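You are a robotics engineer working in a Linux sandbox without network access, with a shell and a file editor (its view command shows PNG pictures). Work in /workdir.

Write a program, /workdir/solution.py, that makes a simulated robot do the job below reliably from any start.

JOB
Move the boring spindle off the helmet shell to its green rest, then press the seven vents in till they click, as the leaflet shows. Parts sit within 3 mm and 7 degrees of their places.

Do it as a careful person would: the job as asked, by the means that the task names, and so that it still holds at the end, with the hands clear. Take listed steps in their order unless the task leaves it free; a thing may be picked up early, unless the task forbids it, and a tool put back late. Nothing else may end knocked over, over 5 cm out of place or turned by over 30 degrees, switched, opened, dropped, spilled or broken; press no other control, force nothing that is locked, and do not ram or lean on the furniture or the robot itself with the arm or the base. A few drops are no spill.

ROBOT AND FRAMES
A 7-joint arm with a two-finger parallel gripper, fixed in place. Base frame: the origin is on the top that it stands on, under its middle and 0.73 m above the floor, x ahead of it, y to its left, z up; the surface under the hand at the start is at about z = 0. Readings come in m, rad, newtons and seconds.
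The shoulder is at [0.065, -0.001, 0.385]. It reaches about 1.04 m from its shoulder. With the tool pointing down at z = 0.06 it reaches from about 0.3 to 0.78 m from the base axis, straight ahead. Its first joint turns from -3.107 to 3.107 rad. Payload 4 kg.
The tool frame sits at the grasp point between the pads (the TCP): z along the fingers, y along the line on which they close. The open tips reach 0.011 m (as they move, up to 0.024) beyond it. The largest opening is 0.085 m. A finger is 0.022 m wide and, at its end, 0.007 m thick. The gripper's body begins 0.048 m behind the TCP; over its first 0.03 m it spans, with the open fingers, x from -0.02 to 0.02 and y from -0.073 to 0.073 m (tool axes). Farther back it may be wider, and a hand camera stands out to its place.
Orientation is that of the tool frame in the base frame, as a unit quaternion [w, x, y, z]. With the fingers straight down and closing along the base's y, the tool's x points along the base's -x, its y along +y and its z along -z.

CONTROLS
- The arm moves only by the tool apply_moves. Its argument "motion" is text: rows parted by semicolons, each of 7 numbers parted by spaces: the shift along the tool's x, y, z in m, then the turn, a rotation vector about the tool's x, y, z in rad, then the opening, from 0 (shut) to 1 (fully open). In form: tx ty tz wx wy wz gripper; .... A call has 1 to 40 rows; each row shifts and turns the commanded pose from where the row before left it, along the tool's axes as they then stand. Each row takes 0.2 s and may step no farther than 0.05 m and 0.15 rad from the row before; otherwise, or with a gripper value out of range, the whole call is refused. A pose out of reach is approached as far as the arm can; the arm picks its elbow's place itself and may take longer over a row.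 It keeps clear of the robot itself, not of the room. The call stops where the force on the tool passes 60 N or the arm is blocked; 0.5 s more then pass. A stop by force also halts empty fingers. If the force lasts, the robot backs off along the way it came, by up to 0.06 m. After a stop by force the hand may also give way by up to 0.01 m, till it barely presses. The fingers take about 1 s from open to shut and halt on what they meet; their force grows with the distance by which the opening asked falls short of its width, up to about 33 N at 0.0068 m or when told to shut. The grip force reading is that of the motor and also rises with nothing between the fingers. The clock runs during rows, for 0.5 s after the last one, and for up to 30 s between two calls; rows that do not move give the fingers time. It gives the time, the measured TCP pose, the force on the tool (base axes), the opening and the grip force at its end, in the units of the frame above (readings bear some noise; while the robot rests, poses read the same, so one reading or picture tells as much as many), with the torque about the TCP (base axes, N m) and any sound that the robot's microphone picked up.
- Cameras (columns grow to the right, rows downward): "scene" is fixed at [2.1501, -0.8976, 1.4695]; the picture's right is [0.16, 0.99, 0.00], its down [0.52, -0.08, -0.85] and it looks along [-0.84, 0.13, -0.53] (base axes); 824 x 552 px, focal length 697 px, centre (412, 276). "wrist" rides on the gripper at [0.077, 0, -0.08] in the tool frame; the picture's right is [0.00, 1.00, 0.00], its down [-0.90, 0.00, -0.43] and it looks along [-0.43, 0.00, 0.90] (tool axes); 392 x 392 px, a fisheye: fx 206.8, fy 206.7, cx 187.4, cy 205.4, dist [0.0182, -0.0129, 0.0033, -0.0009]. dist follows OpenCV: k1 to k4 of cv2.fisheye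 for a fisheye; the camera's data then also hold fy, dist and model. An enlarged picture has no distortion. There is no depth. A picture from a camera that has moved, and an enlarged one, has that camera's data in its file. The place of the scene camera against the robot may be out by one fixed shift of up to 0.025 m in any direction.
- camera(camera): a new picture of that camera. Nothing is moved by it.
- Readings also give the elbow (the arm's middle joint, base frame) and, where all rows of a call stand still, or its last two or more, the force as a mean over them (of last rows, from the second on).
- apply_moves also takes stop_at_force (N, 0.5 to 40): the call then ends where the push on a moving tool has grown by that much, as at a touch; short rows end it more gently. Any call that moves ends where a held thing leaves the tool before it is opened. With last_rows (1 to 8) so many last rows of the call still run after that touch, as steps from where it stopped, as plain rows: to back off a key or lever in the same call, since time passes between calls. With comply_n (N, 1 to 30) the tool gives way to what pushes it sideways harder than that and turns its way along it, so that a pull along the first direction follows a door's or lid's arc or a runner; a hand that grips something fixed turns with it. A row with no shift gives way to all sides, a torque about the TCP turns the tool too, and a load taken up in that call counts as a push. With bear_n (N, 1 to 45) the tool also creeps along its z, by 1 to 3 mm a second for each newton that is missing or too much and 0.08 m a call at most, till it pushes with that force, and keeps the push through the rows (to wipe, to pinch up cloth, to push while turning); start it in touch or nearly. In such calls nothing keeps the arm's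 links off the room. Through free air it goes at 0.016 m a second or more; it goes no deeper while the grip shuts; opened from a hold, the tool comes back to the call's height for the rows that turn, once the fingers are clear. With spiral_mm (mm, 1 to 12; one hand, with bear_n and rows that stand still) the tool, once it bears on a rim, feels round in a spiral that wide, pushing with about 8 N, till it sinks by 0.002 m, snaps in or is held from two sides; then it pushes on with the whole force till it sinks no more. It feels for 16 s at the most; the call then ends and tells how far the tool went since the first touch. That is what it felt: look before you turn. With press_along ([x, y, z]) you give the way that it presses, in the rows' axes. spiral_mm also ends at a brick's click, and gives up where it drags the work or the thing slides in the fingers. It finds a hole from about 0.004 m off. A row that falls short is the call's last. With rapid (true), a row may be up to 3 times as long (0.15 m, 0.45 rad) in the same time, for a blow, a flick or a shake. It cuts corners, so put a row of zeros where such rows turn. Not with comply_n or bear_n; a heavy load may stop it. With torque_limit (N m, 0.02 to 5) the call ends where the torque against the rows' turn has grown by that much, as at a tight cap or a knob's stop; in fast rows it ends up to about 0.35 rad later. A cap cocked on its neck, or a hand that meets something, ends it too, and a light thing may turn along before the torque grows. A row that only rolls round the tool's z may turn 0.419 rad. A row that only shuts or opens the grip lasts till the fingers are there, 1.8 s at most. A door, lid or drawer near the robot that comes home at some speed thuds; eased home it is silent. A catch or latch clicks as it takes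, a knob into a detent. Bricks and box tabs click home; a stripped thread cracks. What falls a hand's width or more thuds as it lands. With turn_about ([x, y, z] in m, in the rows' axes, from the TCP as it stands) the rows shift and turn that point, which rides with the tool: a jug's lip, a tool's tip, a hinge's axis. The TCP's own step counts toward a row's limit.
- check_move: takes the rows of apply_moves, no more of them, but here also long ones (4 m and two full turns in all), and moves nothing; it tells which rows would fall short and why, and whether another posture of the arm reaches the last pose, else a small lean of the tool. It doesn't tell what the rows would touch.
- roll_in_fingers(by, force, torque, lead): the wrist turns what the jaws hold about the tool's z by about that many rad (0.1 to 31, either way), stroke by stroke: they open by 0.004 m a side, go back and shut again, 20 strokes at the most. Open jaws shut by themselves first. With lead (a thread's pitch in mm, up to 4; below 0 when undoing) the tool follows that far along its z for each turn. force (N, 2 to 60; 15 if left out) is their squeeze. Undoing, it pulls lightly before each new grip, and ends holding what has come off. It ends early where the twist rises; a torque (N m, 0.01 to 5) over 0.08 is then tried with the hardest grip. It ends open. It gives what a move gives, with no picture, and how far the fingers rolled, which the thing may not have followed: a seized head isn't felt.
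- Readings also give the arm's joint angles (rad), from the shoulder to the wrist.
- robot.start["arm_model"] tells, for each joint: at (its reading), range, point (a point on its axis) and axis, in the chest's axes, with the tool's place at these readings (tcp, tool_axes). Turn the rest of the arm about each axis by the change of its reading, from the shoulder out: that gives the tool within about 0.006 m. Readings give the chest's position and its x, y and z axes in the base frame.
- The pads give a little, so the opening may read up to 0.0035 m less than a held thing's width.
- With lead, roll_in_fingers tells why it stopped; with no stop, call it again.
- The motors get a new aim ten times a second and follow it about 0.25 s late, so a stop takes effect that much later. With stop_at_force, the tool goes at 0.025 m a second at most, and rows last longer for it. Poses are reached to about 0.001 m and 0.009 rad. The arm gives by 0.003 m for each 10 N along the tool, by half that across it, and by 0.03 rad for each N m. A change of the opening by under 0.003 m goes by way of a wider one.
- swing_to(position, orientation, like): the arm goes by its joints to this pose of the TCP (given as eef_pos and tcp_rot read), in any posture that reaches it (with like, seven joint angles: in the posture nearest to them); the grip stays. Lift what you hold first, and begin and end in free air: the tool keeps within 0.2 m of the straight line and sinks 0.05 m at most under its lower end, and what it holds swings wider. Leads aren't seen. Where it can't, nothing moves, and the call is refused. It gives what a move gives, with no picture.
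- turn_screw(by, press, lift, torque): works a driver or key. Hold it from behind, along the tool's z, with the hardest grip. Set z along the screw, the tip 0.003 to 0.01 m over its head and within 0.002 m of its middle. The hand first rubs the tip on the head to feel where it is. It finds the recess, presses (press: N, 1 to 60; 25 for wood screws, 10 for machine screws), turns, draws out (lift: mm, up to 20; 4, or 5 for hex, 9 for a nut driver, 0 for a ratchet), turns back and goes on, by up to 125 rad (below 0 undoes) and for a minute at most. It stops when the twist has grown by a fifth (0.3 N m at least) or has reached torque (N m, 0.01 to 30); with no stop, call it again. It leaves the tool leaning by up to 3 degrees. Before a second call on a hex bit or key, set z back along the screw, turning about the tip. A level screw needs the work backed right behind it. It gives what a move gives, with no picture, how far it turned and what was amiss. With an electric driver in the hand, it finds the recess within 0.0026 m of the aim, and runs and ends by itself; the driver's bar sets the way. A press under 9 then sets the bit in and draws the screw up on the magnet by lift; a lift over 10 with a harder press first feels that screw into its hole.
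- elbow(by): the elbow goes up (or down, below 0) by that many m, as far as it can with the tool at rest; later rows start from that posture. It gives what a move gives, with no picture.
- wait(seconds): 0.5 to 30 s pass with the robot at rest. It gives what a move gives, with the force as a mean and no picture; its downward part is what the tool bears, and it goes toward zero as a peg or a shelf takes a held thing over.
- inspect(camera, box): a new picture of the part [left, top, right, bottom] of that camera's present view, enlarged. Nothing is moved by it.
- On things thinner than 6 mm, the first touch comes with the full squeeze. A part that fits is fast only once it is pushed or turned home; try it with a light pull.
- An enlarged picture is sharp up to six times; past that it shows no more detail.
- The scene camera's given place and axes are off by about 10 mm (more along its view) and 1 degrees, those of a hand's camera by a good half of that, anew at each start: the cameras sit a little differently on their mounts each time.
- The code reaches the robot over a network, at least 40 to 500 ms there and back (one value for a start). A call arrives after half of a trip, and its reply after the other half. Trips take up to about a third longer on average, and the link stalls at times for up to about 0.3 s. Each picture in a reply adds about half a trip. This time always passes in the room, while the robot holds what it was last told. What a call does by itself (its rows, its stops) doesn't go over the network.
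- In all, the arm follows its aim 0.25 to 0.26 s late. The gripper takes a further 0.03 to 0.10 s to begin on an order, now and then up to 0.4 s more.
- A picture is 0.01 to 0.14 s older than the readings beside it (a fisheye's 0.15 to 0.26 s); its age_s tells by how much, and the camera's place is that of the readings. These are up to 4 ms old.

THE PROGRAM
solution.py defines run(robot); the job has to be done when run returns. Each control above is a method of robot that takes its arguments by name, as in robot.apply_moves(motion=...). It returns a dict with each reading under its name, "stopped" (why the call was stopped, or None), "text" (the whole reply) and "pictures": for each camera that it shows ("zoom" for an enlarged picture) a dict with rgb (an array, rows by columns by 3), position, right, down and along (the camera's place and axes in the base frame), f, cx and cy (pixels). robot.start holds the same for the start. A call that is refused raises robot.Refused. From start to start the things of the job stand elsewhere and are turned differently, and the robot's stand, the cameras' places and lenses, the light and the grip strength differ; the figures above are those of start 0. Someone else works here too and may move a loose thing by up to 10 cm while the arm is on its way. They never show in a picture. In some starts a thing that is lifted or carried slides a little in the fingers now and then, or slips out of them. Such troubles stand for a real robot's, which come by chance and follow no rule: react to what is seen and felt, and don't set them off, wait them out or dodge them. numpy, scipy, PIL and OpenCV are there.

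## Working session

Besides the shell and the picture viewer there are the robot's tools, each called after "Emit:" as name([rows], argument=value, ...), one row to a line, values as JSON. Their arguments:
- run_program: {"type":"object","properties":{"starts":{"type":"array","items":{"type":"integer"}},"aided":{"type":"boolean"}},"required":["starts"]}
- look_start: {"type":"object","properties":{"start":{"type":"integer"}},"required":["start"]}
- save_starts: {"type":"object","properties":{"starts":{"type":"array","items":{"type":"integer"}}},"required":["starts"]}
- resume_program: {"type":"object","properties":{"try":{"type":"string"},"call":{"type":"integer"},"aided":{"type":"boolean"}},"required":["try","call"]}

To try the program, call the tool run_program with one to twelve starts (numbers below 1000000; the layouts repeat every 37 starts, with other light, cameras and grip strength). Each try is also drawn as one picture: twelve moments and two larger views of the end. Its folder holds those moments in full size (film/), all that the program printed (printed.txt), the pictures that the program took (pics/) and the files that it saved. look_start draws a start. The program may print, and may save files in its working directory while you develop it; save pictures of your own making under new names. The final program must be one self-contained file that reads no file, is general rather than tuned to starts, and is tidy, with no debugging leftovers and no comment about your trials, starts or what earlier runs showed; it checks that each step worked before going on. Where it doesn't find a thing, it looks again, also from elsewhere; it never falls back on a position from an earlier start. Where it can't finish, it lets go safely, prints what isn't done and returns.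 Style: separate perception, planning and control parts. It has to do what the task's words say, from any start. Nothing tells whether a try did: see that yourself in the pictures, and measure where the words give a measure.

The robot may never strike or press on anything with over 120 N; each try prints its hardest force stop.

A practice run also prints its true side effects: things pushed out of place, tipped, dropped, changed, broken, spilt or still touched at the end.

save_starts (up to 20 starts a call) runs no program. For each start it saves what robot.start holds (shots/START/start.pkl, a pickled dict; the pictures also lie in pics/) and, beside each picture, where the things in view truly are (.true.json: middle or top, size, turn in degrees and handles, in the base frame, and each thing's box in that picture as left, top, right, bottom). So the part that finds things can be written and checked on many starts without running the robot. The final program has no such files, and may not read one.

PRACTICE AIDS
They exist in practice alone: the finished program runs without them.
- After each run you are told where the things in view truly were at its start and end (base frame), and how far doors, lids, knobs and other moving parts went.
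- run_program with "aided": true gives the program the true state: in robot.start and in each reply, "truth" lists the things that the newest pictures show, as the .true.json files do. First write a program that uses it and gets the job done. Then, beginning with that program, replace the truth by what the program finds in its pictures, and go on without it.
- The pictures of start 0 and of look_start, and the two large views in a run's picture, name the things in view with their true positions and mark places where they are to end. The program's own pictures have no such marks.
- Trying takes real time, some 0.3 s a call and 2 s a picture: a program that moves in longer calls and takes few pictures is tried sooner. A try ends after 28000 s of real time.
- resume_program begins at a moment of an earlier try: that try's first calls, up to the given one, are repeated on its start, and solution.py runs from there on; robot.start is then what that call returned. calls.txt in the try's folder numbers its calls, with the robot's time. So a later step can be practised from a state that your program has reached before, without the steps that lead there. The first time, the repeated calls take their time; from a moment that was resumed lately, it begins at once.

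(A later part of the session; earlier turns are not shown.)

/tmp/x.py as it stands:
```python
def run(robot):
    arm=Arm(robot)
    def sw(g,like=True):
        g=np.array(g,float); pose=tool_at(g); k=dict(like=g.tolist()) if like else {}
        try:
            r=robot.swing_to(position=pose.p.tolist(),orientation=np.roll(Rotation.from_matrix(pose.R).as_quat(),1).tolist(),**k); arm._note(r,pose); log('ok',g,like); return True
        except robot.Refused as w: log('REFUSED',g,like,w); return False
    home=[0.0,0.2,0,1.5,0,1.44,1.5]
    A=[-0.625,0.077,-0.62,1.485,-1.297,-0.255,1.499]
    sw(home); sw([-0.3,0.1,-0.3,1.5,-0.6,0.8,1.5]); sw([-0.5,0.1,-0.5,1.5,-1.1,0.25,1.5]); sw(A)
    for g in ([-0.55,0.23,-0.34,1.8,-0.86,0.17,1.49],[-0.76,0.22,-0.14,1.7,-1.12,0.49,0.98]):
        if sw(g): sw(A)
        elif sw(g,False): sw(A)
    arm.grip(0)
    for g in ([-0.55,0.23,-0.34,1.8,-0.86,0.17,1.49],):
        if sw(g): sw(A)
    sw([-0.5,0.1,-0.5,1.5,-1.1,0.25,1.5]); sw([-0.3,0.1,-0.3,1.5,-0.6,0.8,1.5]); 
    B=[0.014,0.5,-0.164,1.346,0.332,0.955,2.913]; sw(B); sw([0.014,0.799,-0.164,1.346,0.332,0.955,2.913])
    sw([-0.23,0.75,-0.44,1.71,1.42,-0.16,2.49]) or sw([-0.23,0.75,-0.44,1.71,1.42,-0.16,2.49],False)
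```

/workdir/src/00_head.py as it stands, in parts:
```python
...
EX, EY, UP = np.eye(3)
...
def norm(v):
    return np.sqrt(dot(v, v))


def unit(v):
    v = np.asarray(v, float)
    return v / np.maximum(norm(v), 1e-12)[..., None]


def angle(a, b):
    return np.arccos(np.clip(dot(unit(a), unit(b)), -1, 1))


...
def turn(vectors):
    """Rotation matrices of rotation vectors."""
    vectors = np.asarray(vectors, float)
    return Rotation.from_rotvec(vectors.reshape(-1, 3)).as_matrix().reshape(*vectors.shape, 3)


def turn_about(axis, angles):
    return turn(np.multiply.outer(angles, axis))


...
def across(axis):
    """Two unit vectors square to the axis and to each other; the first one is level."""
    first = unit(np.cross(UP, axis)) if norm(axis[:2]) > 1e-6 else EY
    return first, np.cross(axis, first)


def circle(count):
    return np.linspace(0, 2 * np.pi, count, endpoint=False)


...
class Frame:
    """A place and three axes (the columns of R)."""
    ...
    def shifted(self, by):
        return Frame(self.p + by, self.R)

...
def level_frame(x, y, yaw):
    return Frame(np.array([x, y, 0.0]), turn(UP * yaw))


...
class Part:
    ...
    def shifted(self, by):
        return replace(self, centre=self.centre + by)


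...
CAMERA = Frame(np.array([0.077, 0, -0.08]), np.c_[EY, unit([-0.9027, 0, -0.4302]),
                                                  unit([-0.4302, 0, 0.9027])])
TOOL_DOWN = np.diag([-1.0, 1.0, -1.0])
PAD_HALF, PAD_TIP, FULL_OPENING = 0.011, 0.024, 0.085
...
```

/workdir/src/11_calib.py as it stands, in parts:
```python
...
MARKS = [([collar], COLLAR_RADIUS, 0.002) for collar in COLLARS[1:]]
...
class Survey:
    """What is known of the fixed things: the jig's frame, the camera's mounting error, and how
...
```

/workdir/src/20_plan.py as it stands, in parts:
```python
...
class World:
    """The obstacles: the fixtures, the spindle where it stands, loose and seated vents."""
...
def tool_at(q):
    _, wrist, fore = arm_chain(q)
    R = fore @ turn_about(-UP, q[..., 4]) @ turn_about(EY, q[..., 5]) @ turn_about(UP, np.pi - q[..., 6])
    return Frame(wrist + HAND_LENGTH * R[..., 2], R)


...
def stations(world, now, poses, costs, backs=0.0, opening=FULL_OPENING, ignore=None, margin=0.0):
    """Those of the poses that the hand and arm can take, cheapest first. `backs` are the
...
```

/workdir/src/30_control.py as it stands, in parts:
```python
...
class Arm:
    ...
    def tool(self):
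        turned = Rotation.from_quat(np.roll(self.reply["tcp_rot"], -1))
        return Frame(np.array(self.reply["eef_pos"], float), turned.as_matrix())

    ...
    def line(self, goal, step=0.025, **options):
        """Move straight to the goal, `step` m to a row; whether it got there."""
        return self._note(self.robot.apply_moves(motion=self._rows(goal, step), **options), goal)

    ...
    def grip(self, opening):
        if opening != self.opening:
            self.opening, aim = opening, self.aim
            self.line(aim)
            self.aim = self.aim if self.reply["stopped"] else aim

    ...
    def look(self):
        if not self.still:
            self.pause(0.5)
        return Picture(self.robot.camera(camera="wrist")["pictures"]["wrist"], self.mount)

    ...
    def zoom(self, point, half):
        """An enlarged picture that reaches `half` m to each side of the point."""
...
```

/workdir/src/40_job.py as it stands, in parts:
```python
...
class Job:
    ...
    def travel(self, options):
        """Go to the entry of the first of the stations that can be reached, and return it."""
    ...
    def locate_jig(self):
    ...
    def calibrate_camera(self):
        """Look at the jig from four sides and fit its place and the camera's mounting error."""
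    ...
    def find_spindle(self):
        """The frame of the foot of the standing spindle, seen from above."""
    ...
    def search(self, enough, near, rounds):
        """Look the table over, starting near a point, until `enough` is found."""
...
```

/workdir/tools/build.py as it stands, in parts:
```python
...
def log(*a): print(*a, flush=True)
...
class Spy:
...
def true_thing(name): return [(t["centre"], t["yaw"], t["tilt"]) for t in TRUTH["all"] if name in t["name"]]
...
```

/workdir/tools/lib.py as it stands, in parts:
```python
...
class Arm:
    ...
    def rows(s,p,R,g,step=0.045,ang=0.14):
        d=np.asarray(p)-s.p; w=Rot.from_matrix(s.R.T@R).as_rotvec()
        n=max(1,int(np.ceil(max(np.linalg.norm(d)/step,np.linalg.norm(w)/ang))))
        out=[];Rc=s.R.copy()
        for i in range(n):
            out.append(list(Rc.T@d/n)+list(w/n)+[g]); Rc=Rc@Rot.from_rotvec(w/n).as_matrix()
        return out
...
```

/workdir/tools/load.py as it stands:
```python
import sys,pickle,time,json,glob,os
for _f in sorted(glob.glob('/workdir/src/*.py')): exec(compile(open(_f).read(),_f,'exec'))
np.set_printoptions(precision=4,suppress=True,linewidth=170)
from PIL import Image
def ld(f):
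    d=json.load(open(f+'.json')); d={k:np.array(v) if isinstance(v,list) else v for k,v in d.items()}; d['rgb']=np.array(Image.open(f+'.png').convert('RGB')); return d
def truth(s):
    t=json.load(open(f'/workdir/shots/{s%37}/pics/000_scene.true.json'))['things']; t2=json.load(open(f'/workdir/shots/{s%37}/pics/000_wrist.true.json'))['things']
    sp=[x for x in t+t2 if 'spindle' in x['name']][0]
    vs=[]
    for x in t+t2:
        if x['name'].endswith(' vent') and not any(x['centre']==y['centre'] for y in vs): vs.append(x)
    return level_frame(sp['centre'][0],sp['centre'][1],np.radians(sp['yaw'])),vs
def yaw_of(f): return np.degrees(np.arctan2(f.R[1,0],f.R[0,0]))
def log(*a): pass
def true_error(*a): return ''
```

```bash
cd /workdir; cat > tools/tswing.py <<'EOF'
exec(open('/workdir/tools/load.py').read())
import re
seen=set(); rows=[]
for f in sorted(glob.glob('runs/01[013-9]*/printed.txt')+glob.glob('runs/0[2-9]*/printed.txt')):
    q=None
    for l in open(f):
        m=re.search(r'(like|refused) \[([^\]]*)\]',l)
        if m and q is not None and 0.012<w<0.03:
            g=np.array(m[2].split(),float)
            if (tuple(g),tuple(q)) not in seen:
                seen.add((tuple(g),tuple(q)))
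                T=tool_at(np.linspace(q,g,21)); up=T.R[:,2,:]
                a0=np.degrees(angle(up,up[0])); a1=np.degrees(angle(up,up[-1]))
                rot=np.degrees(Rotation.from_matrix(T.R[0].T@T.R[-1]).magnitude())
                rows.append((a0[-1],f'{f[5:16]} {m[1]:8s} flip {g[5]*q[5]<0:d} dUp {a0[-1]:4.0f} maxUp {a0.max():4.0f} detour {(a0+a1).max()-a0[-1]:4.0f} rot {rot:4.0f} tilt {np.degrees(angle(T.R[[0,10,20],:,2],-UP)).round()} z {T.p[[0,10,20],2].round(2)} d {norm(T.p[0]-T.p[-1]):.2f}'))
        m=re.search(r' w (\S+) q \[([^\]]*)\]',l)
        if m: w=float(m[1]); q=np.array(m[2].split(','),float)
for r in sorted(rows): print(r[1])
EOF
python tools/tswing.py
```

```text
011_start5/ like     flip 0 dUp    0 maxUp    2 detour    3 rot    0 tilt [30. 30. 30.] z [0.09 0.14 0.2 ] d 0.12
010_start8/ like     flip 0 dUp    0 maxUp    0 detour    0 rot    0 tilt [10. 10. 10.] z [0.09 0.12 0.14] d 0.05
011_start10 like     flip 0 dUp    4 maxUp    4 detour    0 rot   24 tilt [1. 2. 4.] z [0.19 0.21 0.22] d 0.11
010_start8/ like     flip 0 dUp    4 maxUp    4 detour    0 rot   37 tilt [10.  9.  8.] z [0.1  0.17 0.25] d 0.23
010_start8/ like     flip 0 dUp    5 maxUp    5 detour    0 rot   20 tilt [6. 3. 1.] z [0.19 0.21 0.22] d 0.10
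010_start8/ like     flip 0 dUp    6 maxUp    6 detour    3 rot   55 tilt [35. 33. 37.] z [0.09 0.17 0.31] d 0.30
011_start3/ like     flip 0 dUp    9 maxUp    9 detour    0 rot   10 tilt [8. 4. 3.] z [0.26 0.24 0.22] d 0.14
010_start8/ like     flip 0 dUp   10 maxUp   10 detour    1 rot   31 tilt [34. 38. 44.] z [0.27 0.23 0.22] d 0.28
010_start8/ like     flip 0 dUp   11 maxUp   11 detour    0 rot   33 tilt [11.  5.  1.] z [0.22 0.23 0.24] d 0.19
011_start3/ like     flip 0 dUp   11 maxUp   11 detour    1 rot   42 tilt [ 0.  5. 11.] z [0.1  0.18 0.27] d 0.33
011_start3/ like     flip 0 dUp   11 maxUp   11 detour    0 rot   14 tilt [11.  5.  0.] z [0.27 0.25 0.24] d 0.11
010_start8/ like     flip 0 dUp   11 maxUp   11 detour    1 rot   38 tilt [ 0.  5. 11.] z [0.1  0.15 0.22] d 0.22
011_start5/ like     flip 0 dUp   12 maxUp   12 detour    0 rot   14 tilt [ 0.  6. 12.] z [0.08 0.16 0.26] d 0.21
011_start5/ like     flip 0 dUp   12 maxUp   12 detour    0 rot   76 tilt [30. 37. 41.] z [0.2  0.21 0.24] d 0.22
011_start10 like     flip 0 dUp   13 maxUp   13 detour    0 rot   14 tilt [10. 17. 23.] z [0.1  0.19 0.29] d 0.20
011_start10 like     flip 0 dUp   16 maxUp   16 detour    0 rot   64 tilt [23. 28. 35.] z [0.29 0.36 0.42] d 0.47
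011_start5/ like     flip 0 dUp   17 maxUp   17 detour    1 rot   46 tilt [47. 40. 33.] z [0.28 0.26 0.24] d 0.27
011_start10 like     flip 0 dUp   17 maxUp   18 detour    3 rot   43 tilt [ 5. 18. 20.] z [0.1  0.15 0.22] d 0.12
011_start10 like     flip 0 dUp   17 maxUp   17 detour    0 rot   22 tilt [20. 12.  5.] z [0.22 0.22 0.24] d 0.19
011_start5/ like     flip 0 dUp   17 maxUp   17 detour    0 rot   19 tilt [33. 25. 17.] z [0.24 0.23 0.22] d 0.20
011_start10 like     flip 0 dUp   19 maxUp   19 detour    1 rot   66 tilt [30. 29. 27.] z [0.36 0.3  0.24] d 0.26
011_start5/ like     flip 0 dUp   22 maxUp   22 detour    1 rot   43 tilt [35. 42. 47.] z [0.09 0.19 0.28] d 0.23
010_start8/ like     flip 0 dUp   24 maxUp   24 detour    0 rot   24 tilt [37. 38. 40.] z [0.31 0.27 0.22] d 0.20
010_start8/ like     flip 0 dUp   24 maxUp   24 detour    0 rot   35 tilt [30. 17.  6.] z [0.09 0.13 0.19] d 0.17
010_start8/ like     flip 0 dUp   25 maxUp   25 detour    2 rot   33 tilt [15. 24. 34.] z [0.1  0.19 0.27] d 0.26
011_start10 like     flip 0 dUp   25 maxUp   25 detour    0 rot   27 tilt [25. 12.  1.] z [0.09 0.14 0.2 ] d 0.17
011_start5/ like     flip 0 dUp   26 maxUp   26 detour    0 rot   27 tilt [12. 24. 37.] z [0.26 0.3  0.36] d 0.28
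011_start10 like     flip 0 dUp   27 maxUp   27 detour    1 rot   36 tilt [27. 13.  0.] z [0.24 0.14 0.07] d 0.26
010_start8/ like     flip 0 dUp   28 maxUp   28 detour    0 rot   41 tilt [10. 23. 38.] z [0.14 0.17 0.22] d 0.20
010_start8/ like     flip 0 dUp   30 maxUp   30 detour    1 rot   32 tilt [ 8. 19. 32.] z [0.25 0.23 0.22] d 0.07
011_start10 like     flip 0 dUp   30 maxUp   30 detour    1 rot   70 tilt [ 0. 16. 30.] z [0.08 0.24 0.36] d 0.33
011_start10 like     flip 0 dUp   31 maxUp   31 detour    0 rot   31 tilt [35. 27. 26.] z [0.42 0.3  0.22] d 0.25
011_start3/ like     flip 0 dUp   32 maxUp   32 detour    1 rot   34 tilt [35. 31. 41.] z [0.09 0.22 0.37] d 0.33
011_start10 refused  flip 1 dUp   32 maxUp   32 detour    1 rot   33 tilt [95. 81. 63.] z [0.84 0.71 0.57] d 0.30
011_start3/ like     flip 0 dUp   32 maxUp   32 detour    0 rot   40 tilt [25.  9.  8.] z [0.09 0.18 0.26] d 0.24
011_start5/ like     flip 0 dUp   32 maxUp   32 detour    2 rot   33 tilt [ 5. 13. 30.] z [0.09 0.27 0.46] d 0.46
011_start10 refused  flip 1 dUp   35 maxUp   35 detour    0 rot   35 tilt [95. 80. 62.] z [0.84 0.71 0.56] d 0.31
010_start8/ like     flip 0 dUp   37 maxUp   37 detour    0 rot   37 tilt [ 0. 18. 36.] z [0.1  0.23 0.38] d 0.41
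011_start5/ like     flip 0 dUp   37 maxUp   37 detour    2 rot   37 tilt [37. 18.  1.] z [0.37 0.19 0.07] d 0.50
011_start10 refused  flip 1 dUp   38 maxUp   38 detour    1 rot   43 tilt [95. 79. 58.] z [0.84 0.68 0.49] d 0.34
011_start10 refused  flip 1 dUp   39 maxUp   39 detour    0 rot   39 tilt [95. 80. 62.] z [0.84 0.7  0.55] d 0.33
011_start10 refused  flip 1 dUp   40 maxUp   40 detour    1 rot   44 tilt [95. 79. 59.] z [0.84 0.68 0.5 ] d 0.34
011_start3/ like     flip 0 dUp   40 maxUp   40 detour   15 rot  108 tilt [15. 11. 35.] z [0.2  0.1  0.07] d 0.33
011_start10 refused  flip 1 dUp   40 maxUp   40 detour    1 rot   44 tilt [95. 79. 58.] z [0.84 0.68 0.5 ] d 0.34
011_start3/ refused  flip 1 dUp   41 maxUp   41 detour    5 rot   71 tilt [51. 41. 36.] z [0.3  0.16 0.07] d 0.49
011_start10 like     flip 0 dUp   41 maxUp   41 detour    2 rot   52 tilt [55. 81. 94.] z [0.5  0.72 0.84] d 0.42
011_start5/ like     flip 0 dUp   42 maxUp   42 detour    1 rot   45 tilt [30. 34. 39.] z [0.21 0.13 0.07] d 0.20
011_start3/ like     flip 0 dUp   42 maxUp   42 detour    1 rot   57 tilt [10. 33. 52.] z [0.21 0.24 0.3 ] d 0.26
011_start3/ like     flip 0 dUp   43 maxUp   43 detour    0 rot   50 tilt [41. 20.  9.] z [0.37 0.28 0.22] d 0.45
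011_start10 refused  flip 1 dUp   44 maxUp   44 detour    1 rot   53 tilt [95. 76. 51.] z [0.84 0.66 0.45] d 0.39
011_start3/ refused  flip 1 dUp   44 maxUp   44 detour    1 rot   62 tilt [10. 34. 50.] z [0.21 0.23 0.27] d 0.18
011_start10 refused  flip 1 dUp   44 maxUp   44 detour    0 rot   44 tilt [95. 79. 61.] z [0.84 0.69 0.54] d 0.34
011_start10 refused  flip 1 dUp   46 maxUp   46 detour    1 rot   49 tilt [95. 77. 57.] z [0.84 0.66 0.48] d 0.36
011_start10 refused  flip 1 dUp   51 maxUp   51 detour    0 rot   54 tilt [95. 77. 57.] z [0.84 0.65 0.47] d 0.37
011_start3/ refused  flip 1 dUp   51 maxUp   51 detour    4 rot   83 tilt [35. 20. 19.] z [0.07 0.1  0.18] d 0.21
010_start8/ like     flip 0 dUp   54 maxUp   54 detour    0 rot   61 tilt [36. 17. 29.] z [0.38 0.26 0.22] d 0.46
011_start5/ like     flip 0 dUp   57 maxUp   57 detour    1 rot   62 tilt [61. 46. 54.] z [0.39 0.17 0.07] d 0.46
011_start3/ like     flip 0 dUp   60 maxUp   60 detour    1 rot   78 tilt [55. 25.  9.] z [0.06 0.1  0.21] d 0.21
011_start5/ like     flip 0 dUp   62 maxUp   62 detour    4 rot   72 tilt [50. 38. 29.] z [0.06 0.13 0.21] d 0.17
011_start3/ refused  flip 1 dUp   63 maxUp   63 detour    0 rot   67 tilt [35. 24. 45.] z [0.07 0.13 0.31] d 0.37
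011_start3/ refused  flip 1 dUp   64 maxUp   64 detour    0 rot   65 tilt [35. 26. 46.] z [0.07 0.14 0.33] d 0.38
011_start3/ refused  flip 1 dUp   64 maxUp   64 detour    0 rot   72 tilt [35. 21. 44.] z [0.07 0.12 0.28] d 0.34
011_start3/ refused  flip 1 dUp   64 maxUp   64 detour    0 rot   68 tilt [35. 24. 45.] z [0.07 0.13 0.31] d 0.35
011_start3/ like     flip 0 dUp   64 maxUp   64 detour   17 rot  167 tilt [51. 35. 15.] z [0.3  0.24 0.2 ] d 0.26
011_start10 like     flip 0 dUp   65 maxUp   65 detour    0 rot   65 tilt [10. 23. 55.] z [0.1  0.28 0.51] d 0.44
011_start3/ refused  flip 1 dUp   65 maxUp   65 detour    1 rot   73 tilt [35. 20. 44.] z [0.07 0.11 0.27] d 0.31
011_start3/ refused  flip 1 dUp   66 maxUp   66 detour    1 rot   78 tilt [35. 16. 43.] z [0.07 0.1  0.25] d 0.29
011_start3/ refused  flip 1 dUp   69 maxUp   69 detour    1 rot   79 tilt [35. 15. 44.] z [0.07 0.09 0.24] d 0.27
011_start5/ like     flip 1 dUp   77 maxUp   77 detour    0 rot   77 tilt [35. 35. 61.] z [0.07 0.19 0.39] d 0.50
```

```bash
cd /workdir; sed -n 20,62p runs/011_start2/calls.txt | tr '\n' ';'; cat > tools/show.py <<'EOF'
import sys,glob
from PIL import Image,ImageDraw
r=sys.argv[1].split(':'); run=glob.glob(f'runs/{int(r[0]):03d}_start{r[1] if len(r)>1 else "*"}')[0]; a,b=int(sys.argv[2]),int(sys.argv[3]); cols=int(sys.argv[4]) if len(sys.argv)>4 else 5; sz=int(sys.argv[5]) if len(sys.argv)>5 else 300
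fs=[f for f in sorted(glob.glob(run+'/pics/*.png'),key=lambda f:int(f.split('/')[-1].split('_')[0])) if a<=int(f.split('/')[-1].split('_')[0])<=b]
W=Image.new('RGB',(sz*cols,sz*((len(fs)+cols-1)//cols)))
for k,f in enumerate(fs):
    i=Image.open(f).convert('RGB'); s=min(i.size); i=i.crop(((i.width-s)//2,0,(i.width+s)//2,s)).resize((sz,sz),Image.LANCZOS)
    ImageDraw.Draw(i).text((3,3),f.split('/')[-1],fill=(255,0,255)); W.paste(i,(sz*(k%cols),sz*(k//cols)))
W.save('view/a.png')
EOF
python tools/show.py 11:2 28 75 3 440
```

```text
20 38.4 s swing_to;21 39.8 s wait;22 40.1 s inspect;23 42.0 s swing_to;24 42.4 s check_move;25 46.9 s apply_moves;26 49.2 s apply_moves;27 50.6 s wait;28 50.9 s camera;29 53.7 s apply_moves;30 55.7 s apply_moves;31 57.2 s swing_to;32 58.6 s wait;33 58.9 s inspect;34 61.4 s apply_moves;35 62.8 s swing_to;36 63.1 s check_move;37 67.6 s apply_moves;38 69.8 s apply_moves;39 71.1 s wait;40 71.5 s camera;41 73.7 s apply_moves;42 77.1 s apply_moves;43 78.4 s wait;44 78.8 s camera;45 81.9 s apply_moves;46 83.3 s wait;47 83.6 s camera;48 85.8 s apply_moves;49 90.6 s apply_moves;50 92.2 s apply_moves;51 94.0 s apply_moves;52 98.0 s swing_to;53 100.4 s swing_to;54 101.8 s wait;55 102.2 s inspect;56 103.5 s apply_moves;57 104.8 s wait;58 105.2 s inspect;59 106.5 s apply_moves;60 107.8 s wait;61 108.2 s inspect;62 111.2 s apply_moves;
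```

View /workdir/view/a.png

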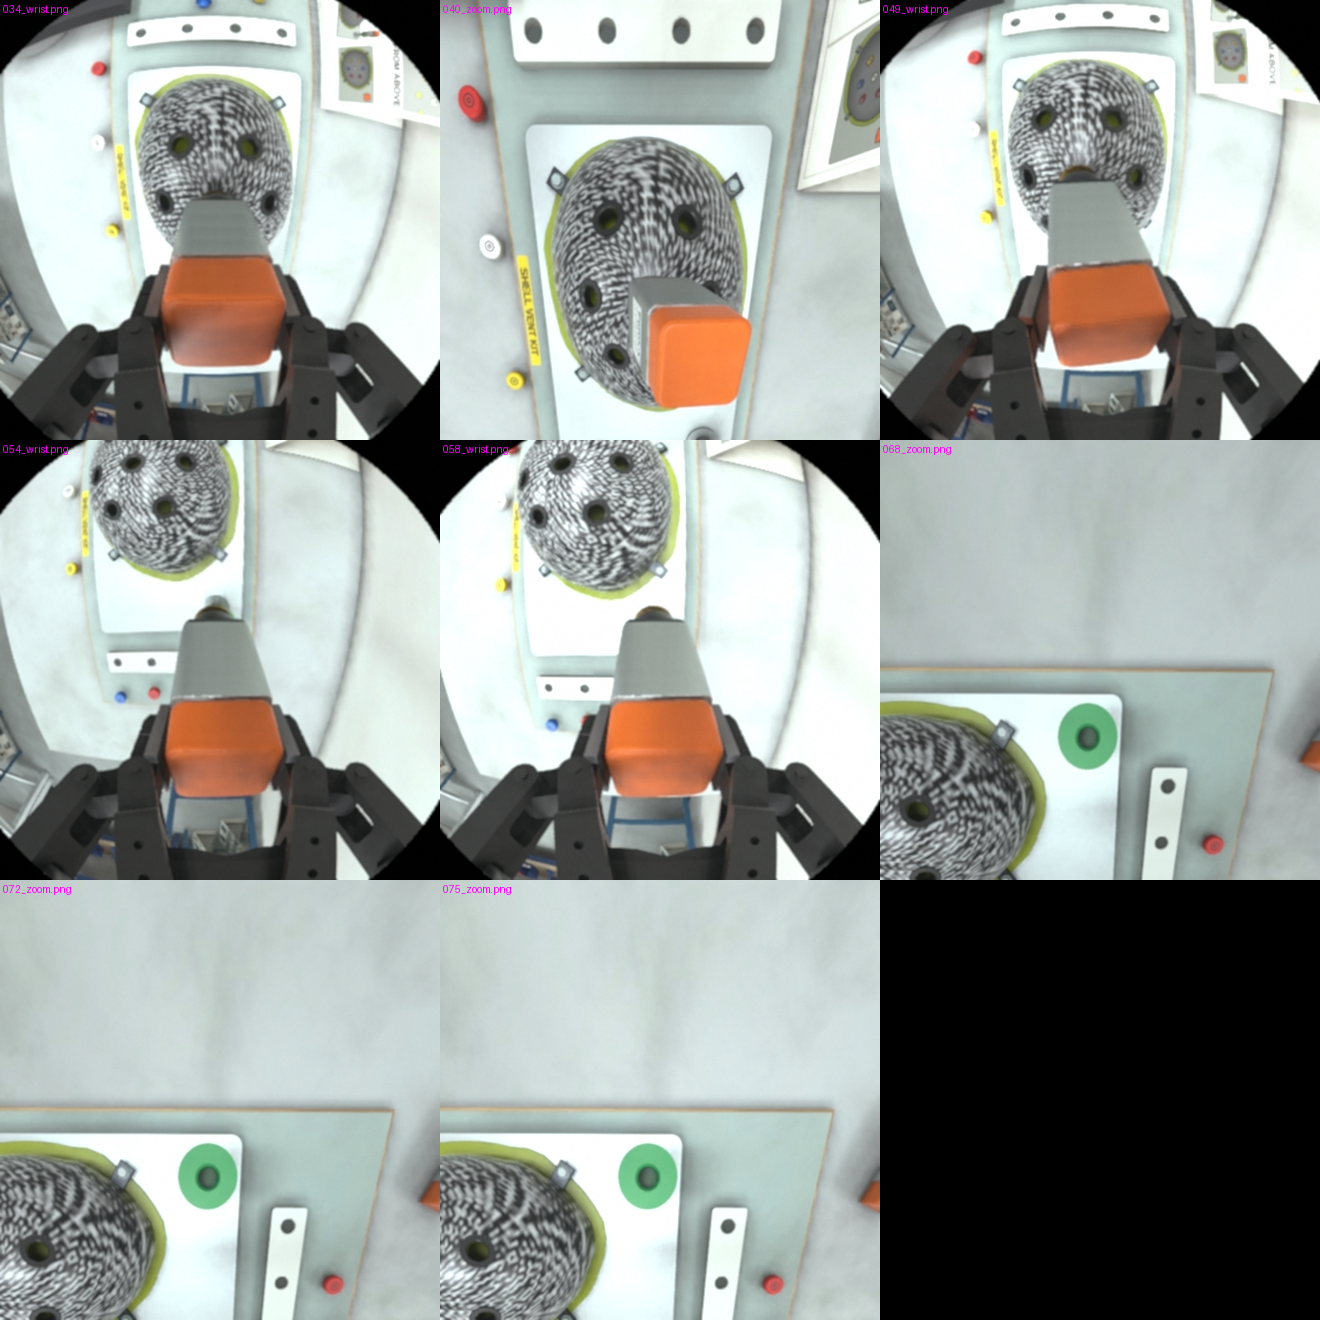

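```bash
cd /workdir; grep -E "^calibrated" runs/011_start2/printed.txt | cut -c1-150; cat > tools/resume.py <<'EOF'
def resumed(robot, try_dir_line):
    """A Job in the state after calibration, for resumed practice."""
    import re
    robot = Spy(robot)
    robot.__dict__["start"] = dict(robot.wait(seconds=0.5), pictures=robot.camera(camera="wrist")["pictures"])
    job = Job(robot)
    nums = [np.array(g.split(), float) for g in re.findall(r"\[([^\]]*)\]", try_dir_line)]
    yaw = float(try_dir_line.split("]")[1].split()[0])
    job.survey = Survey(level_frame(*nums[0][:2], np.radians(yaw)), nums[1], np.zeros((len(MARKS), 2)))
    job.world, job.arm.mount = World(job.survey.jig), nums[1]
    return job
EOF
(cat tools/resume.py; echo "CAL='''$(grep -E '^calibrated' runs/011_start2/printed.txt)'''"; cat <<'EOF'
def run(robot):
    job=resumed(robot,CAL); arm=job.arm; job.world.spindle=None
    c=np.array([0.863,0.454,0.022])
    for p,lean,roll in (((0.70,0.36,0.25),0.55,0),((0.74,0.42,0.17),0.6,0),((0.76,0.32,0.14),0.7,0),((0.74,0.50,0.14),0.7,0.0)):
        d=unit(c-p); R=np.c_[unit(np.cross(np.cross(d,UP),d)),np.zeros(3),d]; R[:,1]=np.cross(R[:,2],R[:,0]); R=R@turn(EY*0.35)
        P=np.array(p)-R@CAMERA.p+R[:,2]*0.0
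        try: job.travel(stations(job.world,arm.posture,Frame(P[None],R[None]),np.zeros(1)))
        except Setback as e: log(e); continue
        arm.look(); arm.zoom(c,0.1); arm.zoom(c+[0.05,0,0],0.05); arm.zoom(c-[0.05,0,0],0.05); log(true_thing('spindle'))
EOF
) > /tmp/x.py; python tools/build.py /tmp/x.py
```

```text
calibrated [0.3631 0.3277 0.    ] 0.0501443869863952 [-0.0037  0.0014  0.0082 -0.0015 -0.0093 -0.003 ] [ 0.0002  0.0007  0.0002  0.0011  0.      0.000
1622 lines
```

Emit:
resume_program(try="011_start2", call=55, aided=true)

```text
start 2: the program ran to its end; ended at 115 s after 8 calls; force stops 0; side effects: none; picture: runs/013_start2/film.png
truly, at the start (base frame, m): boring spindle middle [0.363, 0.327, 0.242], turned 0.0 degrees; red vent middle [0.183, 0.146, 0.011], turned -15.0 degrees; blue vent middle [0.734, 0.216, 0.021], turned 133.0 degrees; yellow vent middle [0.068, 0.395, 0.021], turned 80.0 degrees; yellow vent middle [0.465, 0.145, 0.011], turned 169.0 degrees; blue vent middle [0.085, 0.311, 0.022], turned -93.0 degrees; red vent middle [0.721, 0.292, 0.021], turned -128.0 degrees; white vent middle [0.307, 0.142, 0.011], turned 120.0 degrees
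truly, at the end (base frame, m): boring spindle middle [0.502, 0.407, 0.109], turned -121.0 degrees; red vent middle [0.183, 0.146, 0.011], turned -15.0 degrees; blue vent middle [0.734, 0.216, 0.021], turned 133.0 degrees; yellow vent middle [0.068, 0.395, 0.021], turned 81.0 degrees; yellow vent middle [0.465, 0.145, 0.011], turned 169.0 degrees; blue vent middle [0.085, 0.311, 0.022], turned -93.0 degrees; red vent middle [0.721, 0.292, 0.021], turned -128.0 degrees; white vent middle [0.307, 0.142, 0.011], turned 120.0 degrees; helmet shell jig middle [0.398, 0.328, 0.095], turned 0.0 degrees; shell vent kit board middle [0.38, 0.323, 0.011], turned 0.0 degrees
  route 1
   like [ 0.5073  1.0703  0.      1.651   0.0235 -0.6198 -0.0111] off 0.010288018657527043
   move [0.726  0.375  0.1431] miss [ 0.1037  0.2083 -0.5961] F [-0.8, -0.4, 0.1] w 0.0851 q [0.497, 1.07, -0.009, 1.648, 0.028, -0.611, -0.003] t 111.2 
[([0.502, 0.407, 0.109], -121.0, 166)]
no free way to go
no free way to go
no free way to go
```

View /workdir/runs/013_start2/film.png

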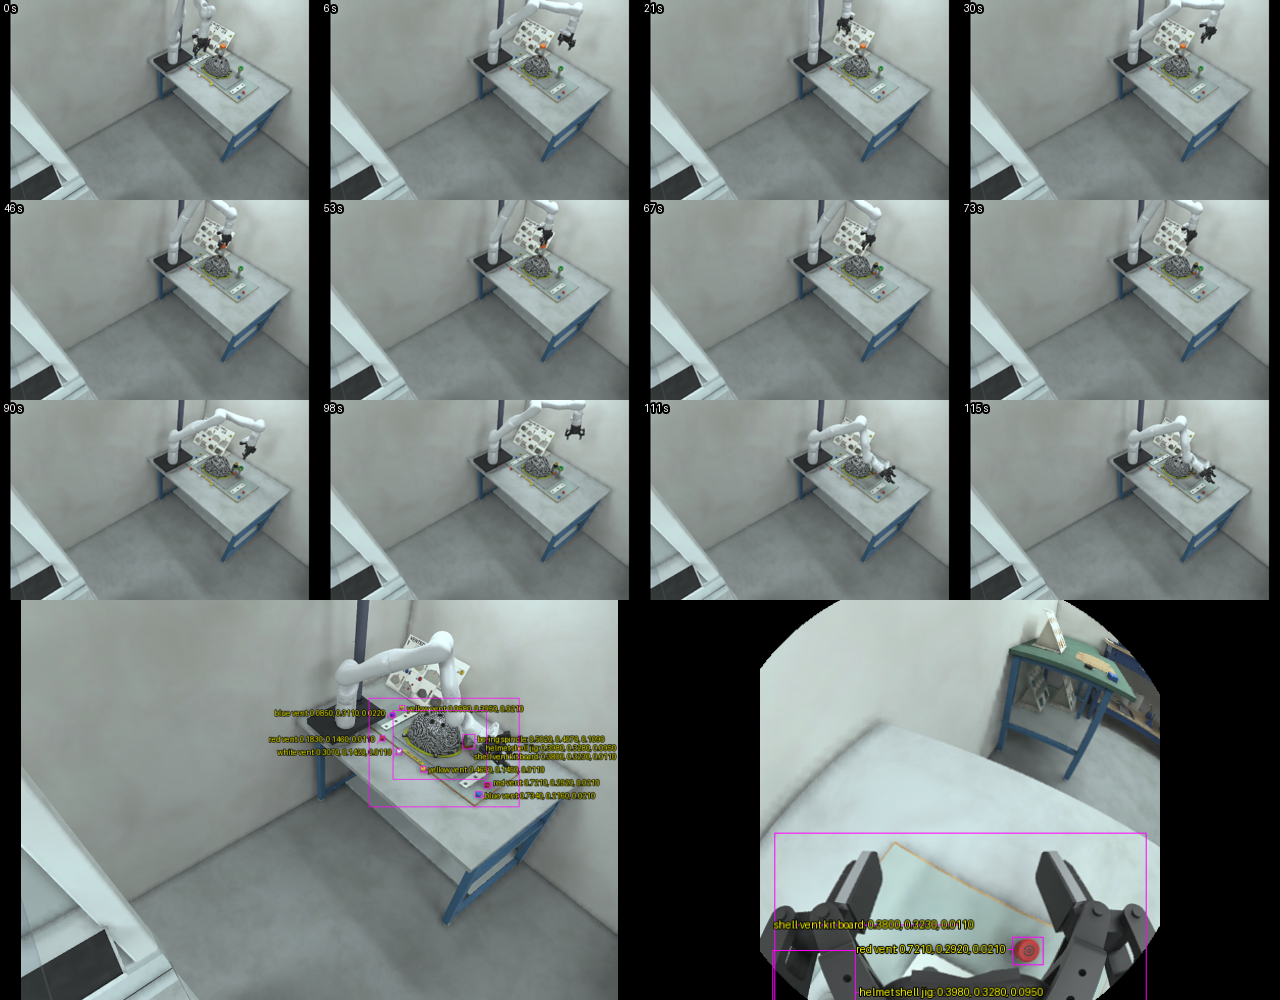

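```bash
cd /workdir; sed -i 's/^TWISTS, FLIPS = .*/TWISTS, FLIPS = grid([0, 0.5, -0.5, 1, -1, 1.5, -1.5], [1]).T/' src/20_plan.py; cat > /tmp/x.py <<'EOF'
def run(robot):
    job=Job(Spy(robot)); arm=job.arm
    job.locate_jig(); job.calibrate_camera(); J=job.survey.jig; w=job.world
    def aimed(eye,c,pitch=0.3):
        d=unit(c-eye); out=[]
        R0=np.c_[(*across(d),d)]
        R=turn_about(d,circle(12))@R0@turn(EY*(0.445-pitch))
        try: job.travel(stations(w,arm.posture,Frame(eye-R@CAMERA.p,R),angle(R[:,:,2],-UP),margin=0.01)); return True
        except Setback as e: log(e)
    mid=w.spindle+UP*0.06
    for e in ((0.0,-0.2,0.36),(0.17,-0.12,0.42)):
        if aimed(J.out(e),mid): arm.zoom(mid,0.1); log(true_thing('spindle'))
    foot=job.find_spindle(); w.spindle=foot.p
    R = turn_about(UP, circle(4)) @ foot.R @ TOOL_DOWN
    st=job.travel(stations(w, arm.posture, Frame(np.tile(foot.p + UP * 0.12, (4, 1)), R), np.zeros(4), 0.09 * UP, ignore=w.spindle))
    for h in (0.11,0.10,0.096,0.093):
        arm.line(st.pose.shifted(UP*(h-0.12)),stop_at_force=6); arm.grip(0); arm.look(); log('h',h,arm.width,arm.reply['grip_force'],true_thing('spindle'))
        if h>0.094: arm.grip(FULL_OPENING)
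    arm.line(arm.aim.shifted(0.06*UP),0.01); arm.look(); log(true_thing('spindle'),arm.tool.p)
    spot=J.out([0.1,-0.24,0.0]); w.spindle=None
    arm.line(Frame(np.r_[spot[:2],0.35],arm.aim.R),0.02); arm.look(); log(true_thing('spindle'),arm.tool.p)
    out=unit(spot*[1,1,0]); x=arm.aim.R[:,0]; s=np.sign(x@out)
    arm.line(Frame(np.r_[spot[:2],0.2],arm.aim.R@turn(EY*0.6*s)),0.02); arm.look(); log(true_thing('spindle'),arm.tool.p)
    arm.line(arm.aim.shifted(-0.12*UP),0.004,stop_at_force=3); arm.look(); log(true_thing('spindle'),arm.tool.p)
    arm.grip(FULL_OPENING); arm.line(arm.aim.shifted(0.15*UP)); arm.look(); t=true_thing('spindle'); log(t)
    c=np.array(t[0][0])
    for e in ((0,0,0.2),(0.1,0,0.2),(-0.1,0.0,0.2),(0,0.1,0.2),(0,-0.12,0.15),(0,0.05,0.4)):
        if aimed(c+e,c): arm.zoom(c,0.1); log(true_thing('spindle'))
    if aimed(c+[0,0,0.14],c):
        a=np.radians(t[0][1]); d=np.array([np.cos(a),np.sin(a),0])
        arm.zoom(c+0.05*d,0.04); arm.zoom(c-0.05*d,0.04)
EOF
python tools/build.py /tmp/x.py
```

```text
1632 lines
```

Emit:
run_program(starts=[8], aided=true)

```text
start 8: the program ran to its end; ended at 131 s after 89 calls; force stops 0; side effects: vent jig was pushed out of place; picture: runs/014_start8/film.png
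truly, at the start (base frame, m): boring spindle middle [0.453, 0.01, 0.242], turned -45.0 degrees; red vent middle [0.18, 0.082, 0.021], turned -72.0 degrees; blue vent middle [0.756, -0.18, 0.021], turned 81.0 degrees; yellow vent middle [0.254, 0.241, 0.021], turned -76.0 degrees; yellow vent middle [0.687, -0.3, 0.021], turned 90.0 degrees; blue vent middle [0.406, 0.235, 0.021], turned -58.0 degrees; red vent middle [0.393, -0.218, 0.011], turned 89.0 degrees; white vent middle [0.307, 0.262, 0.021], turned 20.0 degrees
truly, at the end (base frame, m): boring spindle middle [0.297, -0.319, 0.022], turned 128.0 degrees; blue vent middle [0.755, -0.182, 0.021], turned 81.0 degrees; yellow vent middle [0.687, -0.301, 0.021], turned 91.0 degrees; blue vent middle [0.405, 0.233, 0.021], turned -58.0 degrees; red vent middle [0.413, -0.539, 0.012], turned 101.0 degrees; white vent middle [0.306, 0.26, 0.021], turned 20.0 degrees; helmet shell jig middle [0.416, -0.108, 0.094], turned -42.0 degrees; shell vent kit board middle [0.461, -0.007, 0.011], turned -45.0 degrees
, 90)]
  route 1
   like [-1.4491  0.7954 -1.0235  2.0734 -1.0212 -0.3389  1.9681] off 0.047150556580578096
   move [ 0.5331 -0.326   0.2474] miss [-0.1451  0.1708 -0.1679] F [-0.6, -0.6, 0.6] w 0.0848 q [-1.433, 0.822, -1.002, 2.056, -0.974, -0.34, 1.936] t 95.3 
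   like [-1.1557  0.7238  0.      1.8333 -0.1867  0.6791  2.3539] off 0.047
   move [ 0.2647 -0.375   0.1317] miss [-0.2837  0.1734 -0.1136] F [-0.2, 0.3, -0.7] w 0.0848 q [-1.194, 0.724, -0.047, 1.836, -0.145, 0.67, 2.318] t 99.0 
[([0.297, -0.319, 0.022], 128.0, 90)]
  route 1
   like [-0.8217  0.8974  0.      1.3949  0.2054  1.2197  1.7324] off 0.012
   move [ 0.3277 -0.375   0.1557] miss [-0.3181  0.2734 -0.0977] F [-0.4, 0.1, 1.2] w 0.0848 q [-0.831, 0.895, -0.012, 1.396, 0.213, 1.218, 1.726] t 102.8 
[([0.297, -0.319, 0.022], 128.0, 90)]
  route 1
   like [-1.4621  0.9551 -0.5064  1.6573  0.3739  0.9365  2.1276] off 0.02027608991395935
   move [ 0.2521 -0.3668  0.0937] miss [-0.2329 -0.1728 -0.2473] F [-0.1, 0.0, 0.5] w 0.0848 q [-1.461, 0.972, -0.503, 1.637, 0.375, 0.942, 2.131] t 106.4 
   like [-2.0932  1.014  -1.      1.9172  0.5353  0.6535  2.53  ] off 0.027958159777376368
   move [ 0.2374 -0.3836  0.1412] miss [ 0.0227  0.2326 -0.3454] F [-0.1, 0.0, -0.5] w 0.0848 q [-2.08, 1.042, -0.988, 1.894, 0.548, 0.654, 2.531] t 108.9 
[([0.297, -0.319, 0.022], 128.0, 90)]
  route 1
   like [-0.9801  0.6107 -0.5     2.1401  1.1496  0.6676  1.6444] off 0.02200000000000002
   move [ 0.3293 -0.3094  0.1663] miss [ 0.0837 -0.2585 -0.0775] F [-0.1, 0.3, 0.6] w 0.0848 q [-0.965, 0.621, -0.478, 2.126, 1.147, 0.661, 1.655] t 113.8 
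[([0.297, -0.319, 0.022], 128.0, 90)]
  route 1
   like [-1.2211  0.9114  0.      1.5422 -0.2673  1.1998  0.3117] off 0.0038260397187899198
   move [ 0.2647 -0.3389  0.1365] miss [-0.0837  0.0906 -0.4645] F [0.4, 0.1, -0.7] w 0.0848 q [-1.223, 0.909, -0.002, 1.545, -0.264, 1.196, 0.311] t 119.8 
[([0.297, -0.319, 0.022], 128.0, 90)]
  route 1
   like [-1.0858  0.0212  0.      2.1181 -0.0961  0.8273  1.1537] off 0.021220188810640694
   move [ 0.2324 -0.2802  0.3324] miss [-0.5674  0.4986  0.4892] F [-0.9, -0.3, 0.7] w 0.0848 q [-1.107, 0.017, -0.016, 2.121, -0.096, 0.827, 1.161] t 124.3 
[([0.297, -0.319, 0.022], 128.0, 90)]
  route 1
   like [-1.1557  0.8526  0.      1.8442 -0.2278  0.5423  2.404 ] off 0.003959640031059752
   move [ 0.2647 -0.375   0.0717] miss [ 0.1163 -0.0266 -0.4136] F [1.0, -0.4, -0.3] w 0.0848 q [-1.155, 0.853, 0.003, 1.843, -0.225, 0.545, 2.4] t 129.9
```

```bash
cd /workdir; grep -v "^   like\|route" runs/014_start8/printed.txt | cut -c1-220 | sed -n 7,48p
```

```text
collars [-54.7125 -31.2164 166.809  -52.5229  29.7097 166.907   -0.8555 -48.6617 167.234   -0.394   51.8233 166.5491  48.1733 -28.1978 167.3106  53.3944  30.4496 167.4827] truth [([0.453, 0.01, 0.242], -45.0, 0)]
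   move [ 0.456  -0.0833  0.4343] miss [ 0.0848  0.3083 -0.1358] F [-0.9, 0.2, -0.1] w 0.0852 q [-0.531, 0.339, 0.354, 1.742, -0.881, 1.574, -1.826] t 35.0 
   move [ 0.4084 -0.0799  0.3619] miss [-0.4311 -0.3262 -0.1362] F [0.4, -0.1, 0.1] w 0.0852 q [-0.927, 0.297, 0.033, 2.124, -0.942, 1.25, -1.311] t 37.3 
[([0.453, 0.01, 0.242], -45.0, 0)]
   move [ 0.4685 -0.0866  0.4101] miss [-0.0815 -0.186  -0.1193] F [0.0, 0.0, 0.0] w 0.0852 q [-0.572, 0.576, 0.007, 1.3, -0.513, 1.775, -0.791] t 41.5 
[([0.453, 0.01, 0.242], -45.0, 0)]
   move [0.3971 0.0637 0.399 ] miss [-0.2595  0.2876  0.4   ] F [-1.0, 0.5, 0.2] w 0.0852 q [0.154, 0.103, -0.035, 1.773, 0.003, 1.265, -0.969] t 45.7 
cap (array([0.4528, 0.0085, 0.319 ]), np.float64(45.00000000000001)) expected [0.4517 0.0094 0.319 ]
   true spindle [([0.453, 0.01, 0.242], -45.0, 0)]
   move [0.4528 0.0085 0.391 ] miss [-0.3551 -0.1139 -0.6   ] F [-0.5, -0.4, -0.5] w 0.0852 q [0.042, 0.225, 0.033, 1.653, -0.009, 1.267, -0.791] t 48.2 
   move [0.4528 0.0085 0.291 ] miss [ 0.2449  0.1861 -0.6   ] F [0.4, 0.0, 0.3] w 0.0852 q [0.044, 0.333, 0.031, 1.859, -0.014, 0.953, -0.787] t 52.9 
   move [0.4528 0.0085 0.291 ] miss [ 0.5449  0.3861 -0.2   ] F [0.8, 1.1, 0.1] w 0.044 q [0.044, 0.332, 0.031, 1.857, -0.012, 0.953, -0.789] t 55.1 
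h 0.11 0.044 25.8 [([0.453, 0.009, 0.242], -45.0, 0)]
   move [0.4528 0.0085 0.291 ] miss [ 0.4449  0.2861 -0.2   ] F [-0.2, 0.6, -0.1] w 0.0851 q [0.044, 0.332, 0.033, 1.857, -0.012, 0.953, -0.789] t 57.8 
   move [0.4528 0.0085 0.281 ] miss [ 0.0449  0.1861 -0.6   ] F [-0.8, -0.1, 0.1] w 0.0851 q [0.044, 0.347, 0.033, 1.873, -0.014, 0.923, -0.787] t 58.7 
   move [0.4528 0.0085 0.281 ] miss [0.3449 0.3861 0.    ] F [-0.1, 0.7, 0.8] w 0.0505 q [0.045, 0.346, 0.033, 1.873, -0.012, 0.925, -0.789] t 60.6 
h 0.1 0.0505 24.1 [([0.453, 0.009, 0.242], -45.0, 0)]
   move [0.4528 0.0085 0.281 ] miss [0.3449 0.3861 0.    ] F [0.0, 0.0, 0.3] w 0.0852 q [0.045, 0.346, 0.033, 1.873, -0.012, 0.925, -0.789] t 63.0 
   move [0.4528 0.0085 0.277 ] miss [ 0.0449 -0.1139  0.1   ] F [0.6, -0.5, 0.5] w 0.0852 q [0.044, 0.353, 0.033, 1.88, -0.014, 0.911, -0.787] t 63.8 
   move [0.4528 0.0085 0.277 ] miss [0.4449 0.2861 1.3   ] F [-1.0, -1.2, 3.1] w 0.0545 q [0.045, 0.349, 0.033, 1.878, -0.012, 0.913, -0.789] t 65.7 
h 0.096 0.0545 22.0 [([0.453, 0.009, 0.242], -45.0, 0)]
   move [0.4528 0.0085 0.277 ] miss [0.5449 0.4861 0.2   ] F [-0.3, 0.2, 0.3] w 0.0854 q [0.045, 0.351, 0.033, 1.88, -0.014, 0.909, -0.789] t 68.1 
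   move [0.4528 0.0085 0.274 ] miss [ 0.1449 -0.0139 -0.1   ] F [-0.3, 0.7, -0.4] w 0.0854 q [0.044, 0.356, 0.033, 1.887, -0.014, 0.899, -0.787] t 68.9 
   move [0.4528 0.0085 0.274 ] miss [0.5449 0.4861 1.    ] F [0.4, 0.7, 2.4] w 0.0587 q [0.045, 0.354, 0.033, 1.885, -0.014, 0.901, -0.789] t 70.8 
h 0.093 0.0587 19.4 [([0.453, 0.009, 0.242], -45.0, 0)]
   move [0.4528 0.0085 0.334 ] miss [  0.3449  -0.1139 -41.    ] F [-0.4, 1.1, 1.0] w 0.0441 q [0.044, 0.325, 0.035, 1.857, -0.016, 0.955, -0.785] t 73.2 stopped in row 4: the held thing left the tool; the commande
[([0.453, 0.009, 0.242], -45.0, 0)] [0.4532 0.0083 0.293 ]
   move [ 0.3533 -0.2313  0.35  ] miss [-0.2163  1.5715  0.3   ] F [-0.4, 0.0, -5.1] w 0.0436 q [-0.475, 0.208, 0.237, 1.817, -0.058, 1.119, -0.052] t 78.0 
[([0.343, -0.218, 0.279], -45.0, 11)] [ 0.3534 -0.2298  0.3501]
   move [ 0.3533 -0.2313  0.2   ] miss [ 0.5837  1.2715 20.6   ] F [-1.0, 0.1, -4.9] w 0.043 q [-0.456, 0.291, 0.161, 2.527, -0.248, -0.188, 0.066] t 81.7 
[([0.36, -0.236, 0.146], -45.0, 3)] [ 0.3543 -0.2301  0.22  ]
   move [ 0.3539 -0.23    0.1006] miss [ 1.9 -2.6 79.7] F [-0.9, 0.2, -5.1] w 0.043 q [-1.431, 1.155, -1.494, 2.532, -1.253, -1.365, 1.161] t 86.0 
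[([0.362, -0.238, 0.106], -45.0, 3)] [ 0.3558 -0.2325  0.1804]
   move [ 0.3558 -0.2326  0.1803] miss [0.1 0.3 0.5] F [0.4, 0.1, -1.1] w 0.0848 q [-1.429, 1.154, -1.494, 2.534, -1.251, -1.365, 1.155] t 88.6 
   move [ 0.3558 -0.2326  0.3303] miss [-0.3  0.7  1.4] F [0.6, -0.2, 0.9] w 0.0848 q [-1.696, 0.885, -1.972, 2.29, -1.803, -1.344, 1.583] t 90.4 
[([0.297, -0.319, 0.022], 128.0, 90)]
   move [ 0.5331 -0.326   0.2474] miss [-0.1451  0.1708 -0.1679] F [-0.6, -0.6, 0.6] w 0.0848 q [-1.433, 0.822, -1.002, 2.056, -0.974, -0.34, 1.936] t 95.3 
   move [ 0.2647 -0.375   0.1317] miss [-0.2837  0.1734 -0.1136] F [-0.2, 0.3, -0.7] w 0.0848 q [-1.194, 0.724, -0.047, 1.836, -0.145, 0.67, 2.318] t 99.0 
[([0.297, -0.319, 0.022], 128.0, 90)]
   move [ 0.3277 -0.375   0.1557] miss [-0.3181  0.2734 -0.0977] F [-0.4, 0.1, 1.2] w 0.0848 q [-0.831, 0.895, -0.012, 1.396, 0.213, 1.218, 1.726] t 102.8 
[([0.297, -0.319, 0.022], 128.0, 90)]
   move [ 0.2521 -0.3668  0.0937] miss [-0.2329 -0.1728 -0.2473] F [-0.1, 0.0, 0.5] w 0.0848 q [-1.461, 0.972, -0.503, 1.637, 0.375, 0.942, 2.131] t 106.4 
```

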